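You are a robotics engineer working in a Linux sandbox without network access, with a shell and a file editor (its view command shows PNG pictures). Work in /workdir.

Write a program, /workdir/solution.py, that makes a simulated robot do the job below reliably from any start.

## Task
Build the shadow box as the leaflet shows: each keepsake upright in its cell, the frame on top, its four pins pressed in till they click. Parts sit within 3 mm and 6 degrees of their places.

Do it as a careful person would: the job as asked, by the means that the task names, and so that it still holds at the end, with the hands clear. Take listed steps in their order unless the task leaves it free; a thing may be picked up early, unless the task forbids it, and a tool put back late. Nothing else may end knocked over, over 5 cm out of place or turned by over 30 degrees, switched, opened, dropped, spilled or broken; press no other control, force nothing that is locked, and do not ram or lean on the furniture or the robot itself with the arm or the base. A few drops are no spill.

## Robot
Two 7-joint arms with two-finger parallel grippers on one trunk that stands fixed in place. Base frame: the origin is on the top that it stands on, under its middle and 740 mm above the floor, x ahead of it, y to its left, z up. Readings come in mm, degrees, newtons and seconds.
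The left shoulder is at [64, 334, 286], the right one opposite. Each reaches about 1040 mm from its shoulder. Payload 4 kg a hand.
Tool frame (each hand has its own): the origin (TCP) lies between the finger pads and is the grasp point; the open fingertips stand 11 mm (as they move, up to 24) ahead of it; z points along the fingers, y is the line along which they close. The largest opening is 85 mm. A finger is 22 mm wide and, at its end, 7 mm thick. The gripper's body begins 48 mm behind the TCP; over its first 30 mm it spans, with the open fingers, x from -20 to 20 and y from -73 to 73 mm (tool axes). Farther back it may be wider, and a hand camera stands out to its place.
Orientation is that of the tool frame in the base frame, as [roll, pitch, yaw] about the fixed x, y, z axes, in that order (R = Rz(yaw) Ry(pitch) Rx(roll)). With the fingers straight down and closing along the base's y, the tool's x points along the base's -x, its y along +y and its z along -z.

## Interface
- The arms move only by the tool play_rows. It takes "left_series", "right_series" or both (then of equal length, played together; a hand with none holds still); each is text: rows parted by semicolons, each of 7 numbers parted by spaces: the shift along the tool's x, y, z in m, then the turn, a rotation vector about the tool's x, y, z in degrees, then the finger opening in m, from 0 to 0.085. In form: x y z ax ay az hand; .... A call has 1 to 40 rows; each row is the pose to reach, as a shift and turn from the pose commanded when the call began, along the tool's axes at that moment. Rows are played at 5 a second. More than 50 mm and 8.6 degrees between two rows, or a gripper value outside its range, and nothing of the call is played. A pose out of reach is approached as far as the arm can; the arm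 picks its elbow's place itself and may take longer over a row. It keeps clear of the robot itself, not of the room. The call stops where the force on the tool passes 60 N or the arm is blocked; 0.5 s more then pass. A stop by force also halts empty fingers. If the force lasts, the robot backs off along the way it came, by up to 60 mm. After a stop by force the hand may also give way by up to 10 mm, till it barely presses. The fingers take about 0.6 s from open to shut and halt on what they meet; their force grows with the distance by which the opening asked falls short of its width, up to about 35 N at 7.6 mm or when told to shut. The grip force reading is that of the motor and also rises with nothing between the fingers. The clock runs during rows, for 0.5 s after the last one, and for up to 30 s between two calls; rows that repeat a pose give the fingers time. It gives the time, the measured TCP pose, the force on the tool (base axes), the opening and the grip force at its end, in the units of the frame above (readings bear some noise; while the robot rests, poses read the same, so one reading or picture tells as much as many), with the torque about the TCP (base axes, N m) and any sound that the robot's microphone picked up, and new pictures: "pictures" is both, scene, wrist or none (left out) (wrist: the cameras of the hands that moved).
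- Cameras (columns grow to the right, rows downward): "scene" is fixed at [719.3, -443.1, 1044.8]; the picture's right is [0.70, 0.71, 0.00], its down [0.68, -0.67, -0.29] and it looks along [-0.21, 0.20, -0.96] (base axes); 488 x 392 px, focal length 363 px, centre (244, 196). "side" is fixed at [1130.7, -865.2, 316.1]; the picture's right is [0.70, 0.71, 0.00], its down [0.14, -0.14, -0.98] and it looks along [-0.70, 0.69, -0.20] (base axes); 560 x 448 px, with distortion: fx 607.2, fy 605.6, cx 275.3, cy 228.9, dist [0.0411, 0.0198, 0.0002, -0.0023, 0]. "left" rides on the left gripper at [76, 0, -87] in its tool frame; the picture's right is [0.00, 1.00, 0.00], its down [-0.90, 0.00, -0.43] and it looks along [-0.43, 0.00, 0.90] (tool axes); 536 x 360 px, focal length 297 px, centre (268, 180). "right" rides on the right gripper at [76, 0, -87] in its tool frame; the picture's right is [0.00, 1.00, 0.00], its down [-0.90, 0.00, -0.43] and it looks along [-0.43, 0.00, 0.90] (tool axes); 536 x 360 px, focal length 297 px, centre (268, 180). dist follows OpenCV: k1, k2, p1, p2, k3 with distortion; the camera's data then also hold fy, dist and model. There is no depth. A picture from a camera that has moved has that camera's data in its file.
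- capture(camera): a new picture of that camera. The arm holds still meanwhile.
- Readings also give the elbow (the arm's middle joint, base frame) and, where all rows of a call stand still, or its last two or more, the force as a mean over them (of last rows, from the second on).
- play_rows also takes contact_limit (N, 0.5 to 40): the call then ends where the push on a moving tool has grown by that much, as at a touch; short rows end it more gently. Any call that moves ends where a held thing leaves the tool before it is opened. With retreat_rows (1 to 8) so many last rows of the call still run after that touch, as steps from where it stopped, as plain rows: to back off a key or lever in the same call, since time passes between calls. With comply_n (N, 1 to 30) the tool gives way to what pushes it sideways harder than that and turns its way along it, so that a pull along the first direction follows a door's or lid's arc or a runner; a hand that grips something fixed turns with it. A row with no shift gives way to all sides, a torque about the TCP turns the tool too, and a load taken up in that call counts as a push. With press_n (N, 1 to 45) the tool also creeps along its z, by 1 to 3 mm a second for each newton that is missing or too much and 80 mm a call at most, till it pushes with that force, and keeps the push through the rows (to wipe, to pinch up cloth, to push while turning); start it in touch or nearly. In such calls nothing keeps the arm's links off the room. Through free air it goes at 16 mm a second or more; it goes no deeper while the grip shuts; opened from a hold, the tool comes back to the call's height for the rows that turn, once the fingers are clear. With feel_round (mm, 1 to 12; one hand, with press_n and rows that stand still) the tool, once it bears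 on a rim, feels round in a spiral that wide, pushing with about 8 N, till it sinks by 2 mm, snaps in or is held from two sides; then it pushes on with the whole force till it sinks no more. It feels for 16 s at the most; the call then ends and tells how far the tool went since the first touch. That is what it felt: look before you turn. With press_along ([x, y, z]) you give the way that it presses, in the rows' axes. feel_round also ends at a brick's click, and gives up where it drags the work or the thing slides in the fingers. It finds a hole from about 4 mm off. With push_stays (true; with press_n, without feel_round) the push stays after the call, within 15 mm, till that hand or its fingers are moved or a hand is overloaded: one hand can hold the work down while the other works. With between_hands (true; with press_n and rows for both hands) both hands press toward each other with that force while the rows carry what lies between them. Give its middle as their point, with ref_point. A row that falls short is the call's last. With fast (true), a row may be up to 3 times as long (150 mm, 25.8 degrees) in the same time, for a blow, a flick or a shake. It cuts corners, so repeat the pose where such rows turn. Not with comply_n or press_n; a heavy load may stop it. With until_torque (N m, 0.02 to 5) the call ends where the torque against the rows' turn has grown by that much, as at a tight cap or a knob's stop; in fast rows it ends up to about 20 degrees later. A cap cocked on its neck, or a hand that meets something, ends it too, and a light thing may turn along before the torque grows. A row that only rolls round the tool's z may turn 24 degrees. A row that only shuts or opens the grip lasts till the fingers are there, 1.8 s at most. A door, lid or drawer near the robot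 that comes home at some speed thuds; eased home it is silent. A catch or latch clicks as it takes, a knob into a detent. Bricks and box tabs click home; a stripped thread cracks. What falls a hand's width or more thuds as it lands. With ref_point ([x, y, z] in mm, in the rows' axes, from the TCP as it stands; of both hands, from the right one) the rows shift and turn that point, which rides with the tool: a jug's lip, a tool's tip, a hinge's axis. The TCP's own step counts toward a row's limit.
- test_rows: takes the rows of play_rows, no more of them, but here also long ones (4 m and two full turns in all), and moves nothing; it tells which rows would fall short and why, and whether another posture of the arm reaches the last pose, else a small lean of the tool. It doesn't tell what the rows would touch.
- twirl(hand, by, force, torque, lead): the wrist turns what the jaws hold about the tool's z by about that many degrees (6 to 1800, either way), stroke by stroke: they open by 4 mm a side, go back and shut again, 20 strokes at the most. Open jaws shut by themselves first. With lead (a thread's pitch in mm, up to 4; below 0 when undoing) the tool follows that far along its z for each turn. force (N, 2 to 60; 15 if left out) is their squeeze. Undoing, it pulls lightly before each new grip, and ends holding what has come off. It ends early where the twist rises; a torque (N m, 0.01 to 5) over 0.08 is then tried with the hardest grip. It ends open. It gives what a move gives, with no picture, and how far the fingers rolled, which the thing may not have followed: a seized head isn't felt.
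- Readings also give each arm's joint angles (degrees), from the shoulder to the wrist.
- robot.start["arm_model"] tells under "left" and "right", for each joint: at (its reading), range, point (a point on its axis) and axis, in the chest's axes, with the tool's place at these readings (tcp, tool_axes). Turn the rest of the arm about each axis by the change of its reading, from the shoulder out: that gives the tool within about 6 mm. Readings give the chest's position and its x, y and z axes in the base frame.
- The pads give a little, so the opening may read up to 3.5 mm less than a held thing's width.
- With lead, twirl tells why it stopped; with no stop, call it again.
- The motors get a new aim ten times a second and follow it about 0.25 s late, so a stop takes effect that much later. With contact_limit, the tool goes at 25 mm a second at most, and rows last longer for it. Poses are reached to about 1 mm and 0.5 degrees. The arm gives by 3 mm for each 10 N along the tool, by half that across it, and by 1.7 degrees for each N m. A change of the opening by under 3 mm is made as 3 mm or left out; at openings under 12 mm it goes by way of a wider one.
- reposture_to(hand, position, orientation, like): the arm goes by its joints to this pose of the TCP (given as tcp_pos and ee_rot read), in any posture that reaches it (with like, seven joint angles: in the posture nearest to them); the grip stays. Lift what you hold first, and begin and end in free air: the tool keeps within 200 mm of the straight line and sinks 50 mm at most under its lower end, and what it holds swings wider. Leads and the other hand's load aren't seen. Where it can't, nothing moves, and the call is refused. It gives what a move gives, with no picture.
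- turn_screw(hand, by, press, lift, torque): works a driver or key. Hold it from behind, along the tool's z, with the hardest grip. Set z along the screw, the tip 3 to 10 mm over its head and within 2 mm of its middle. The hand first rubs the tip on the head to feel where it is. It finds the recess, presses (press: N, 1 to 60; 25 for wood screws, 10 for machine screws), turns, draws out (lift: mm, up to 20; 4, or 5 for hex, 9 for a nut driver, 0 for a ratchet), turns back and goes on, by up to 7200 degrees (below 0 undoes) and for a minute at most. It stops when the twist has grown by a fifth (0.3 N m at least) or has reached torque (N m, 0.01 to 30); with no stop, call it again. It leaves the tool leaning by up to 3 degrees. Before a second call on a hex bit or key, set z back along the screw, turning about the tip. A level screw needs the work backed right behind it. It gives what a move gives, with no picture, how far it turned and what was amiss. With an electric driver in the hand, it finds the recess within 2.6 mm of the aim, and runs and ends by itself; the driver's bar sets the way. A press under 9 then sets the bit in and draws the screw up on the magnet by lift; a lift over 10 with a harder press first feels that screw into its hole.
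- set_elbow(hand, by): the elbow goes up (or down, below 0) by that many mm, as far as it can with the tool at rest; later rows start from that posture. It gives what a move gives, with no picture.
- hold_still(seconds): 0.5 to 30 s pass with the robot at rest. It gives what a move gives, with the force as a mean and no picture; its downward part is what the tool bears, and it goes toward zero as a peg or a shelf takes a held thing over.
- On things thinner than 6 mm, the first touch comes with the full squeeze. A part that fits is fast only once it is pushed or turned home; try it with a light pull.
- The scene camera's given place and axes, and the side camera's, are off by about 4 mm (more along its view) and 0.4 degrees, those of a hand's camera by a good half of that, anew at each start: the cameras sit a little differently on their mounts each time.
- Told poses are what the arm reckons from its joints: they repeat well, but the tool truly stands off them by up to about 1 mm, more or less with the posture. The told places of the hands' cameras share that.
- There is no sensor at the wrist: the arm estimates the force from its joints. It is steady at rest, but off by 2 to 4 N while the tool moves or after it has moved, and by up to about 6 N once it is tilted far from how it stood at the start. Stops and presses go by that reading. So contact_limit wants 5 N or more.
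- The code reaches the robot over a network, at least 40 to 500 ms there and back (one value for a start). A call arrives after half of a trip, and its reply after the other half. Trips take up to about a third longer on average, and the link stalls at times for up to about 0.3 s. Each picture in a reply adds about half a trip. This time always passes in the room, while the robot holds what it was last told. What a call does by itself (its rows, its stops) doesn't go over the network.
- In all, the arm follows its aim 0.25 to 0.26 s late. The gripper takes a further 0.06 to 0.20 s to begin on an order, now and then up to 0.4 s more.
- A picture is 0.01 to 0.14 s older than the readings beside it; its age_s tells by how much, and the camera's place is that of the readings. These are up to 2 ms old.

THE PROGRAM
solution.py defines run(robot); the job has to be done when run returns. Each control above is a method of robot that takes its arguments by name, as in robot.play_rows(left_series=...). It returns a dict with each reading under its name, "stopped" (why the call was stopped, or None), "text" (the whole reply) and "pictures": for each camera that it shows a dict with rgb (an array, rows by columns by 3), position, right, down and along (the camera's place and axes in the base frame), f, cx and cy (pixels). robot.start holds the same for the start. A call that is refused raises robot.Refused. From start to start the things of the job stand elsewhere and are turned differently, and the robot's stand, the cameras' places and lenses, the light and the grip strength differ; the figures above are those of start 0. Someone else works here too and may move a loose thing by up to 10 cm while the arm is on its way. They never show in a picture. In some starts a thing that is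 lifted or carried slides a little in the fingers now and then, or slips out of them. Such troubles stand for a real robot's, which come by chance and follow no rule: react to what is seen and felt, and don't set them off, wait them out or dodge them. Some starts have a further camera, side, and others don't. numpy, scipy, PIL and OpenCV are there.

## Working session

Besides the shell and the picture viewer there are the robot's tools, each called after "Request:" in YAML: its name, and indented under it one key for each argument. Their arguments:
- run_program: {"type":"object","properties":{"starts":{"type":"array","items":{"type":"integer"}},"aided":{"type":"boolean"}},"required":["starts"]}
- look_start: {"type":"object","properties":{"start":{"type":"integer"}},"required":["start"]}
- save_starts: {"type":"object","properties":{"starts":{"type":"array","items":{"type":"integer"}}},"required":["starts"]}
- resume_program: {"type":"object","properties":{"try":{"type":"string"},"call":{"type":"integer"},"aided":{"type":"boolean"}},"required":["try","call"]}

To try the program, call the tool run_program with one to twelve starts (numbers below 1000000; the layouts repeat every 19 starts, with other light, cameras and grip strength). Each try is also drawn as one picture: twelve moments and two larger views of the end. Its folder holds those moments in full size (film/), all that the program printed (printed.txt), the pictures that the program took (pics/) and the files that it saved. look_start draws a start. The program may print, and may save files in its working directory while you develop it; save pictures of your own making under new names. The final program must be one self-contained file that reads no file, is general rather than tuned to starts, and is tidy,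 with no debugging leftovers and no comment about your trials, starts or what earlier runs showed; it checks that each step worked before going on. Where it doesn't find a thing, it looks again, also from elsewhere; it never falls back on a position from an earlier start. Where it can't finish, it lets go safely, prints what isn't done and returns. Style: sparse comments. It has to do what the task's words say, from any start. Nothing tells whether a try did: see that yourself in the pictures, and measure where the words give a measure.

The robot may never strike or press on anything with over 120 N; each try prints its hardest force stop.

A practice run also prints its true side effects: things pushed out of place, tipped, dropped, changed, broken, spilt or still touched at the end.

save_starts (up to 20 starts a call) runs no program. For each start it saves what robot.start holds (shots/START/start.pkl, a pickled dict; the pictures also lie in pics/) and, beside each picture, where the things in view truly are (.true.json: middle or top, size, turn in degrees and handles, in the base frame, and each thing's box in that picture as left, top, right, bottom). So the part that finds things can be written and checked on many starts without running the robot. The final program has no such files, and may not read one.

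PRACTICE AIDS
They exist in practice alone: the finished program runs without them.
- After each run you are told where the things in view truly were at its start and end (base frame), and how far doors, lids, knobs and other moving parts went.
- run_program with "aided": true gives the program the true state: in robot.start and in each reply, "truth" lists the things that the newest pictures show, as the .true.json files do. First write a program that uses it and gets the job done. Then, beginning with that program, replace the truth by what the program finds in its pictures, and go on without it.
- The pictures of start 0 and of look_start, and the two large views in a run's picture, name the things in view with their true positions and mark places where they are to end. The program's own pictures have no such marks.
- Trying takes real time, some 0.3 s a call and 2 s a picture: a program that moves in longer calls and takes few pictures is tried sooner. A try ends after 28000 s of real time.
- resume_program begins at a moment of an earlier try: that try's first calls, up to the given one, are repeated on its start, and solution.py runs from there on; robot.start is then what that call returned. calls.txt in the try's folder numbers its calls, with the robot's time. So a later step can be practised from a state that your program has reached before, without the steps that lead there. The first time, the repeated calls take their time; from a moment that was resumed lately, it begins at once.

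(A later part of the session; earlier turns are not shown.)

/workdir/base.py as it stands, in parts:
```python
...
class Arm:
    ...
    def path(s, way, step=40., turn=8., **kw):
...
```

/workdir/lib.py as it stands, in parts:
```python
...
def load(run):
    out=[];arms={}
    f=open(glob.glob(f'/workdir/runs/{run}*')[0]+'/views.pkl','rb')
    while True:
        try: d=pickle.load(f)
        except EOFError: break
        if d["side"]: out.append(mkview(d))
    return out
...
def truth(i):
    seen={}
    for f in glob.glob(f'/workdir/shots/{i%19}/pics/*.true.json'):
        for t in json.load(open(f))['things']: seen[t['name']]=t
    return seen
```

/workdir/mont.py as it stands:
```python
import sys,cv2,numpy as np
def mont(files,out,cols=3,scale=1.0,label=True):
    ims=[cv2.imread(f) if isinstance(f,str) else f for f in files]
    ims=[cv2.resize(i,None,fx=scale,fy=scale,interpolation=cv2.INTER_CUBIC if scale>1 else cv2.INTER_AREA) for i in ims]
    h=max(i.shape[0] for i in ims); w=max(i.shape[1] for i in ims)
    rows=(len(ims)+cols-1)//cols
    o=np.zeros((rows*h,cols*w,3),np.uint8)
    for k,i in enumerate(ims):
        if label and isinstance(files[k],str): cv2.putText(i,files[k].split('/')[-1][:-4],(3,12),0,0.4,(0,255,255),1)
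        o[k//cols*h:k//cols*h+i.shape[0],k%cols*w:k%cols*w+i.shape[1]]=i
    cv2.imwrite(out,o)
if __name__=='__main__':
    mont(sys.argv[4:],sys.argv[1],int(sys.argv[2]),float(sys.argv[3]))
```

```bash
cd /workdir && python3 - <<'E'
import sys; sys.path.insert(0,'.')
import json,glob
for i in range(19):
    seen={}
    for f in glob.glob(f'shots/{i}/**/*.true.json',recursive=True):
        d=json.load(open(f))
        d=d if isinstance(d,list) else d.get('things',d)
        for t in d:
            seen[(t['name'],tuple(round(x) for x in t.get('middle',t.get('top',[0,0,0]))))]=t
    if i==0: print(list(seen.values())[0])
    print(i,[(k[0][:9],k[1],round(t.get('turn',t.get('turn_deg',0)) if not isinstance(t.get('turn',0),list) else t['turn'][-1])) for k,t in seen.items() if any(w in k[0] for w in ('case','frame','pin')) or 'long' in k[0]][:5])
E
```

```text
{'name': 'keepsake case', 'centre': [508.0, -192.0, 18.0], 'size': [198.0, 174.0, 36.0], 'yaw': 0.0, 'tilt': 0, 'foot_top_z': [0.0, 36.0], 'box': [31, 138, 213, 287]}
0 [('keepsake ', (0, 0, 0), 0), ('long divi', (0, 0, 0), 0), ('glazed fr', (0, 0, 0), 0), ('corner pi', (0, 0, 0), 0)]
1 [('keepsake ', (0, 0, 0), 0), ('long divi', (0, 0, 0), 0), ('glazed fr', (0, 0, 0), 0), ('corner pi', (0, 0, 0), 0)]
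2 [('keepsake ', (0, 0, 0), 0), ('long divi', (0, 0, 0), 0), ('glazed fr', (0, 0, 0), 0), ('corner pi', (0, 0, 0), 0)]
3 [('keepsake ', (0, 0, 0), 0), ('long divi', (0, 0, 0), 0), ('glazed fr', (0, 0, 0), 0), ('corner pi', (0, 0, 0), 0)]
4 [('keepsake ', (0, 0, 0), 0), ('long divi', (0, 0, 0), 0), ('glazed fr', (0, 0, 0), 0), ('corner pi', (0, 0, 0), 0)]
5 [('keepsake ', (0, 0, 0), 0), ('long divi', (0, 0, 0), 0), ('glazed fr', (0, 0, 0), 0), ('corner pi', (0, 0, 0), 0)]
6 [('keepsake ', (0, 0, 0), 0), ('long divi', (0, 0, 0), 0), ('glazed fr', (0, 0, 0), 0), ('corner pi', (0, 0, 0), 0)]
7 [('keepsake ', (0, 0, 0), 0), ('long divi', (0, 0, 0), 0), ('glazed fr', (0, 0, 0), 0), ('corner pi', (0, 0, 0), 0)]
8 [('keepsake ', (0, 0, 0), 0), ('long divi', (0, 0, 0), 0), ('glazed fr', (0, 0, 0), 0), ('corner pi', (0, 0, 0), 0)]
9 [('keepsake ', (0, 0, 0), 0), ('long divi', (0, 0, 0), 0), ('glazed fr', (0, 0, 0), 0), ('corner pi', (0, 0, 0), 0)]
10 [('keepsake ', (0, 0, 0), 0), ('long divi', (0, 0, 0), 0), ('glazed fr', (0, 0, 0), 0), ('corner pi', (0, 0, 0), 0)]
11 [('keepsake ', (0, 0, 0), 0), ('long divi', (0, 0, 0), 0), ('glazed fr', (0, 0, 0), 0), ('corner pi', (0, 0, 0), 0)]
12 [('keepsake ', (0, 0, 0), 0), ('long divi', (0, 0, 0), 0), ('glazed fr', (0, 0, 0), 0), ('corner pi', (0, 0, 0), 0)]
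13 [('keepsake ', (0, 0, 0), 0), ('long divi', (0, 0, 0), 0), ('glazed fr', (0, 0, 0), 0), ('corner pi', (0, 0, 0), 0)]
14 [('keepsake ', (0, 0, 0), 0), ('long divi', (0, 0, 0), 0), ('glazed fr', (0, 0, 0), 0), ('corner pi', (0, 0, 0), 0)]
15 [('keepsake ', (0, 0, 0), 0), ('long divi', (0, 0, 0), 0), ('glazed fr', (0, 0, 0), 0), ('corner pi', (0, 0, 0), 0)]
16 [('keepsake ', (0, 0, 0), 0), ('long divi', (0, 0, 0), 0), ('glazed fr', (0, 0, 0), 0), ('corner pi', (0, 0, 0), 0)]
17 [('keepsake ', (0, 0, 0), 0), ('long divi', (0, 0, 0), 0), ('glazed fr', (0, 0, 0), 0), ('corner pi', (0, 0, 0), 0)]
18 [('keepsake ', (0, 0, 0), 0), ('long divi', (0, 0, 0), 0), ('glazed fr', (0, 0, 0), 0), ('corner pi', (0, 0, 0), 0)]
```

```bash
cd /workdir && python3 - <<'E'
from lib import *
for i in range(19):
    t=truth(i)
    print(i,[(k[:6]+k[-2:],[round(x) for x in v['centre']],round(v['yaw'])) for k,v in t.items() if any(w in k for w in ('case','frame','pin','long'))])
print(list(truth(0)))
E
```

```text
0 [('keepsase', [508, -192, 18], 0), ('long der', [746, -307, 17], 0), ('glazedme', [737, -95, 20], -7), ('cornerin', [142, -74, 15], 168)]
1 [('keepsase', [560, -181, 18], 91), ('long der', [779, -314, 17], -3), ('glazedme', [782, -101, 20], -100), ('cornerin', [172, -79, 15], -133)]
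2 [('keepsase', [515, -172, 18], -82), ('long der', [756, -295, 17], 2), ('glazedme', [749, -118, 20], 2), ('cornerin', [112, -220, 6], -160)]
3 [('keepsase', [497, -237, 18], -7), ('long der', [747, -310, 17], 0), ('glazedme', [749, -95, 20], -1), ('cornerin', [193, -129, 14], -35)]
4 [('keepsase', [494, -288, 18], 0), ('long der', [736, -285, 17], -1), ('glazedme', [740, -108, 20], -1), ('cornerin', [217, -76, 15], 33)]
5 [('keepsase', [496, -219, 18], -1), ('long der', [750, -295, 17], 1), ('glazedme', [747, -118, 20], 1), ('cornerin', [182, -238, 15], -174)]
6 [('keepsase', [555, -192, 18], 0), ('long der', [785, -298, 17], 0), ('glazedme', [785, -121, 20], 0), ('cornerin', [223, -52, 27], -90)]
7 [('keepsase', [548, -195, 18], -1), ('long der', [793, -284, 17], -1), ('glazedme', [795, -107, 20], -1), ('cornerin', [154, -88, 7], 88)]
8 [('keepsase', [502, -207, 18], 0), ('long der', [737, -297, 17], 1), ('glazedme', [733, -120, 20], 1), ('cornerin', [195, -157, 15], -56)]
9 [('keepsase', [495, -182, 18], 0), ('long der', [754, -286, 17], 2), ('glazedme', [748, -110, 20], 2), ('cornerin', [186, -108, 15], 176)]
10 [('keepsase', [558, -199, 18], 2), ('long der', [796, -306, 17], 0), ('glazedme', [796, -129, 20], 0), ('cornerin', [225, -191, 15], 56)]
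11 [('keepsase', [505, -208, 18], 100), ('long der', [741, -306, 17], -2), ('glazedme', [748, -129, 20], -2), ('cornerin', [183, -107, 15], -110)]
12 [('keepsase', [505, -192, 18], 0), ('long der', [746, -306, 17], 0), ('glazedme', [752, -101, 20], -14), ('cornerin', [136, 52, 7], -110)]
13 [('keepsase', [497, -186, 18], -4), ('long der', [750, -298, 17], 3), ('glazedme', [741, -121, 20], 3), ('cornerin', [168, -84, 15], -102)]
14 [('keepsase', [518, -219, 18], 90), ('long der', [748, -293, 17], 0), ('glazedme', [745, -91, 20], 7), ('cornerin', [173, -52, 27], -90)]
15 [('keepsase', [505, -192, 18], 0), ('long der', [737, -281, 17], -4), ('glazedme', [749, -105, 20], -4), ('cornerin', [221, -74, 14], -121)]
16 [('keepsase', [563, -182, 18], -2), ('long der', [792, -285, 17], 0), ('glazedme', [793, -108, 20], 0), ('cornerin', [168, -72, 9], 176)]
17 [('keepsase', [505, -192, 18], 0), ('long der', [746, -306, 17], 0), ('glazedme', [742, -107, 20], -22), ('cornerin', [197, -68, 14], -136)]
18 [('keepsase', [502, -246, 18], 102), ('long der', [747, -313, 17], 2), ('glazedme', [740, -136, 20], 2), ('cornerin', [211, -79, 15], -180)]
['keepsake case', 'lighthouse tile', 'star tile', 'boat tile', 'compass tile', 'heart tile', 'bottle tile', 'house tile', 'photo tile', 'spool tile', 'long divider', 'short divider', 'glazed frame', 'corner pin']
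```

```bash
cd /workdir && cut -c1-110 runs/032_start17/log.txt; grep -n "snap" runs/032_start17/trace.txt | cut -c1-300; cat runs/031_start17/trace.txt | tail -4 | cut -c1-400; cat t5.py | head -30
```

```text
98.00 [ 401.  -283.5   98.4] [-0.24, -0.6, -0.24] 0.00 [] []
97.00 [ 401.  -283.5   97.3] [-0.06, 0.69, 0.43] 0.00 [] []
96.00 [ 401.1 -283.4   96.5] [-0.78, 0.01, 0.29] 0.00 [] []
95.00 [ 401.3 -283.3   96.4] [-0.81, 0.34, 2.67] 0.00 [] []
94.00 [ 401.7 -283.3   96.3] [-1.09, -0.21, 4.76] 0.00 [] []
93.00 [ 401.5 -283.9   95.9] [-1.12, -0.14, 6.55] 0.00 [] []
92.00 [ 401.6 -283.2   94.9] [0.17, -0.08, 9.3] 0.00 [] []
91.00 [ 401.3 -283.8   93.3] [0.42, -0.84, 5.05] 0.00 [] []
90.00 [ 401.7 -284.    92.4] [0.9, 0.3, 5.51] 0.00 [] []
89.00 [ 400.9 -283.5   91.2] [-0.36, 0.17, 4.32] 0.00 [] []
88.00 [ 401.6 -283.6   90.5] [-1.37, -0.74, 4.81] 0.00 [] []
87.00 [ 401.  -283.4   90.1] [-1.85, -0.43, 8.05] 0.00 [] []
86.00 [ 401.2 -283.1   89.8] [-0.63, -0.93, 8.76] 0.00 [] []
85.00 [ 401.2 -283.1   88.9] [-1.83, -0.44, 9.71] 0.00 [] []
84.00 [ 401.5 -283.    88.7] [-1.82, -0.33, 11.31] 0.00 [] []
82.50 [ 401.  -283.1   88.3] [-1.99, 0.57, 14.33] 0.00 [] []
81.00 [ 401.2 -283.2   87.6] [-2.8, 0.0, 17.9] 0.00 [] []
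79.50 [ 401.2 -283.2   87.2] [-2.48, 1.01, 19.57] 0.00 [] []
78.00 [ 400.9 -283.    83.8] [-2.21, 1.24, 16.23] 0.00 [] []
76.50 [ 401.2 -282.9   82.6] [-3.91, 0.11, 15.08] 0.00 [] []
75.00 [ 401.1 -282.8   82.5] [-3.67, -0.43, 20.34] 0.00 [] []
73.50 [ 401.2 -282.8   82.4] [-6.32, -0.02, 23.92] 0.00 [] []
72.00 [ 401.2 -282.8   82.4] [-5.11, -0.13, 27.99] 0.00 [] []
70.50 [ 401.3 -282.9   82.4] [-5.69, -0.12, 30.69] 0.00 [] []
21:912.8 right at [ 400.9 -283.    83.8] rot [179.9, 0.3, -89.9] q [-141.7  -33.4 -132.3  122.4  -39.    40.9  -54. ] F [-2.   1.  15.3] w 0.0 ['left_mean force: [-1.45, -1.01, -0.96]', 'right_mean force: [-2.21, 1.24, 16.23]', 'heard: snap']
941.1 right at [208.4 -80.   34.1] rot [179.8, 18.0, -46.2] q [-120.7  -36.3 -147.7  136.7  -69.3   38.9  -12.4] F [-1.  -0.5  1.5] w 18.0 []
942.5 right at [208.7 -80.   34.3] rot [179.8, 18.0, -46.2] q [-120.7  -36.3 -147.7  136.7  -69.3   38.9  -12.4] F [ 0.2 -0.2  2.3] w 12.8 ['left_mean force: [-2.12, -1.7, 0.13]', 'right_mean force: [-0.2, -0.31, 2.21]']
944.0 right at [207.9 -80.   50. ] rot [179.8, 18.0, -46.2] q [-119.9  -33.2 -146.9  136.3  -64.2   39.5  -17.7] F [ 0.1  0.9 -1.7] w 12.8 []
946.0 right at [286.7 -90.5  99.8] rot [-159.1, 19.6, -11.9] q [-140.   -30.1 -148.5  128.4  -56.6   53.1   20.2] F [-0.6  1.  -0.1] w 4.1 ['stopped in row 8 (right hand): the held thing left the tool; the commanded pose is now the measured one']
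from lib import *
vs=load('031_start17')
v=vs[3]; print(v.name)
C=flat(490.8,-197.5,47.4,2.24)
class Hole(Painted):
    colour=Frame.colour
    def __init__(s,r): s.e=edges_of(disc(r,sides=16),0,9,-1)
    def outline(s,eye,reach): return s.e
H=C@shift(-93,-81)
print(H[:3,3])
for r in (2,2.25,2.5,2.75):
    h=Fit(Hole(r),[v],H,[3,3,.01,.01,.01,.01],(4,3,2,2)); print(r,h.pose[:3,3],h.share,np.mean(h.marks[0].errors(h.pose)[0]))
h=Fit(Hole(2.25),[v],H,[3,3,.01,.01,.01,.01],(4,3,2,2))
f=Fit(FRAME,[v],C,[3,3,.7,.05,.05,2]); print(info(f.pose),apply(f.pose,(-93,-81,0)))
P=v.tool@shift(0,0,25.8)@turn(x=180)
p=Fit(LYING,[v],P,[1,.4,.5,1,2,.1],(6,3,2,2)); print(between(P,p.pose),p.share)
w=load('030_start17')[-4]
h2=Fit(Hole(2.25),[w],C@shift(93,81),[3,3,.01,.01,.01,.01],(4,3,2,2)); print(between(C,h2.pose))
mont([show(v,[h,p],s=8,crop=(230,175,300,255)),show(v,[f],s=8,crop=(200,160,270,240)),show(vs[4],s=8,crop=(230,175,300,255))],'v/a.png',3)
```

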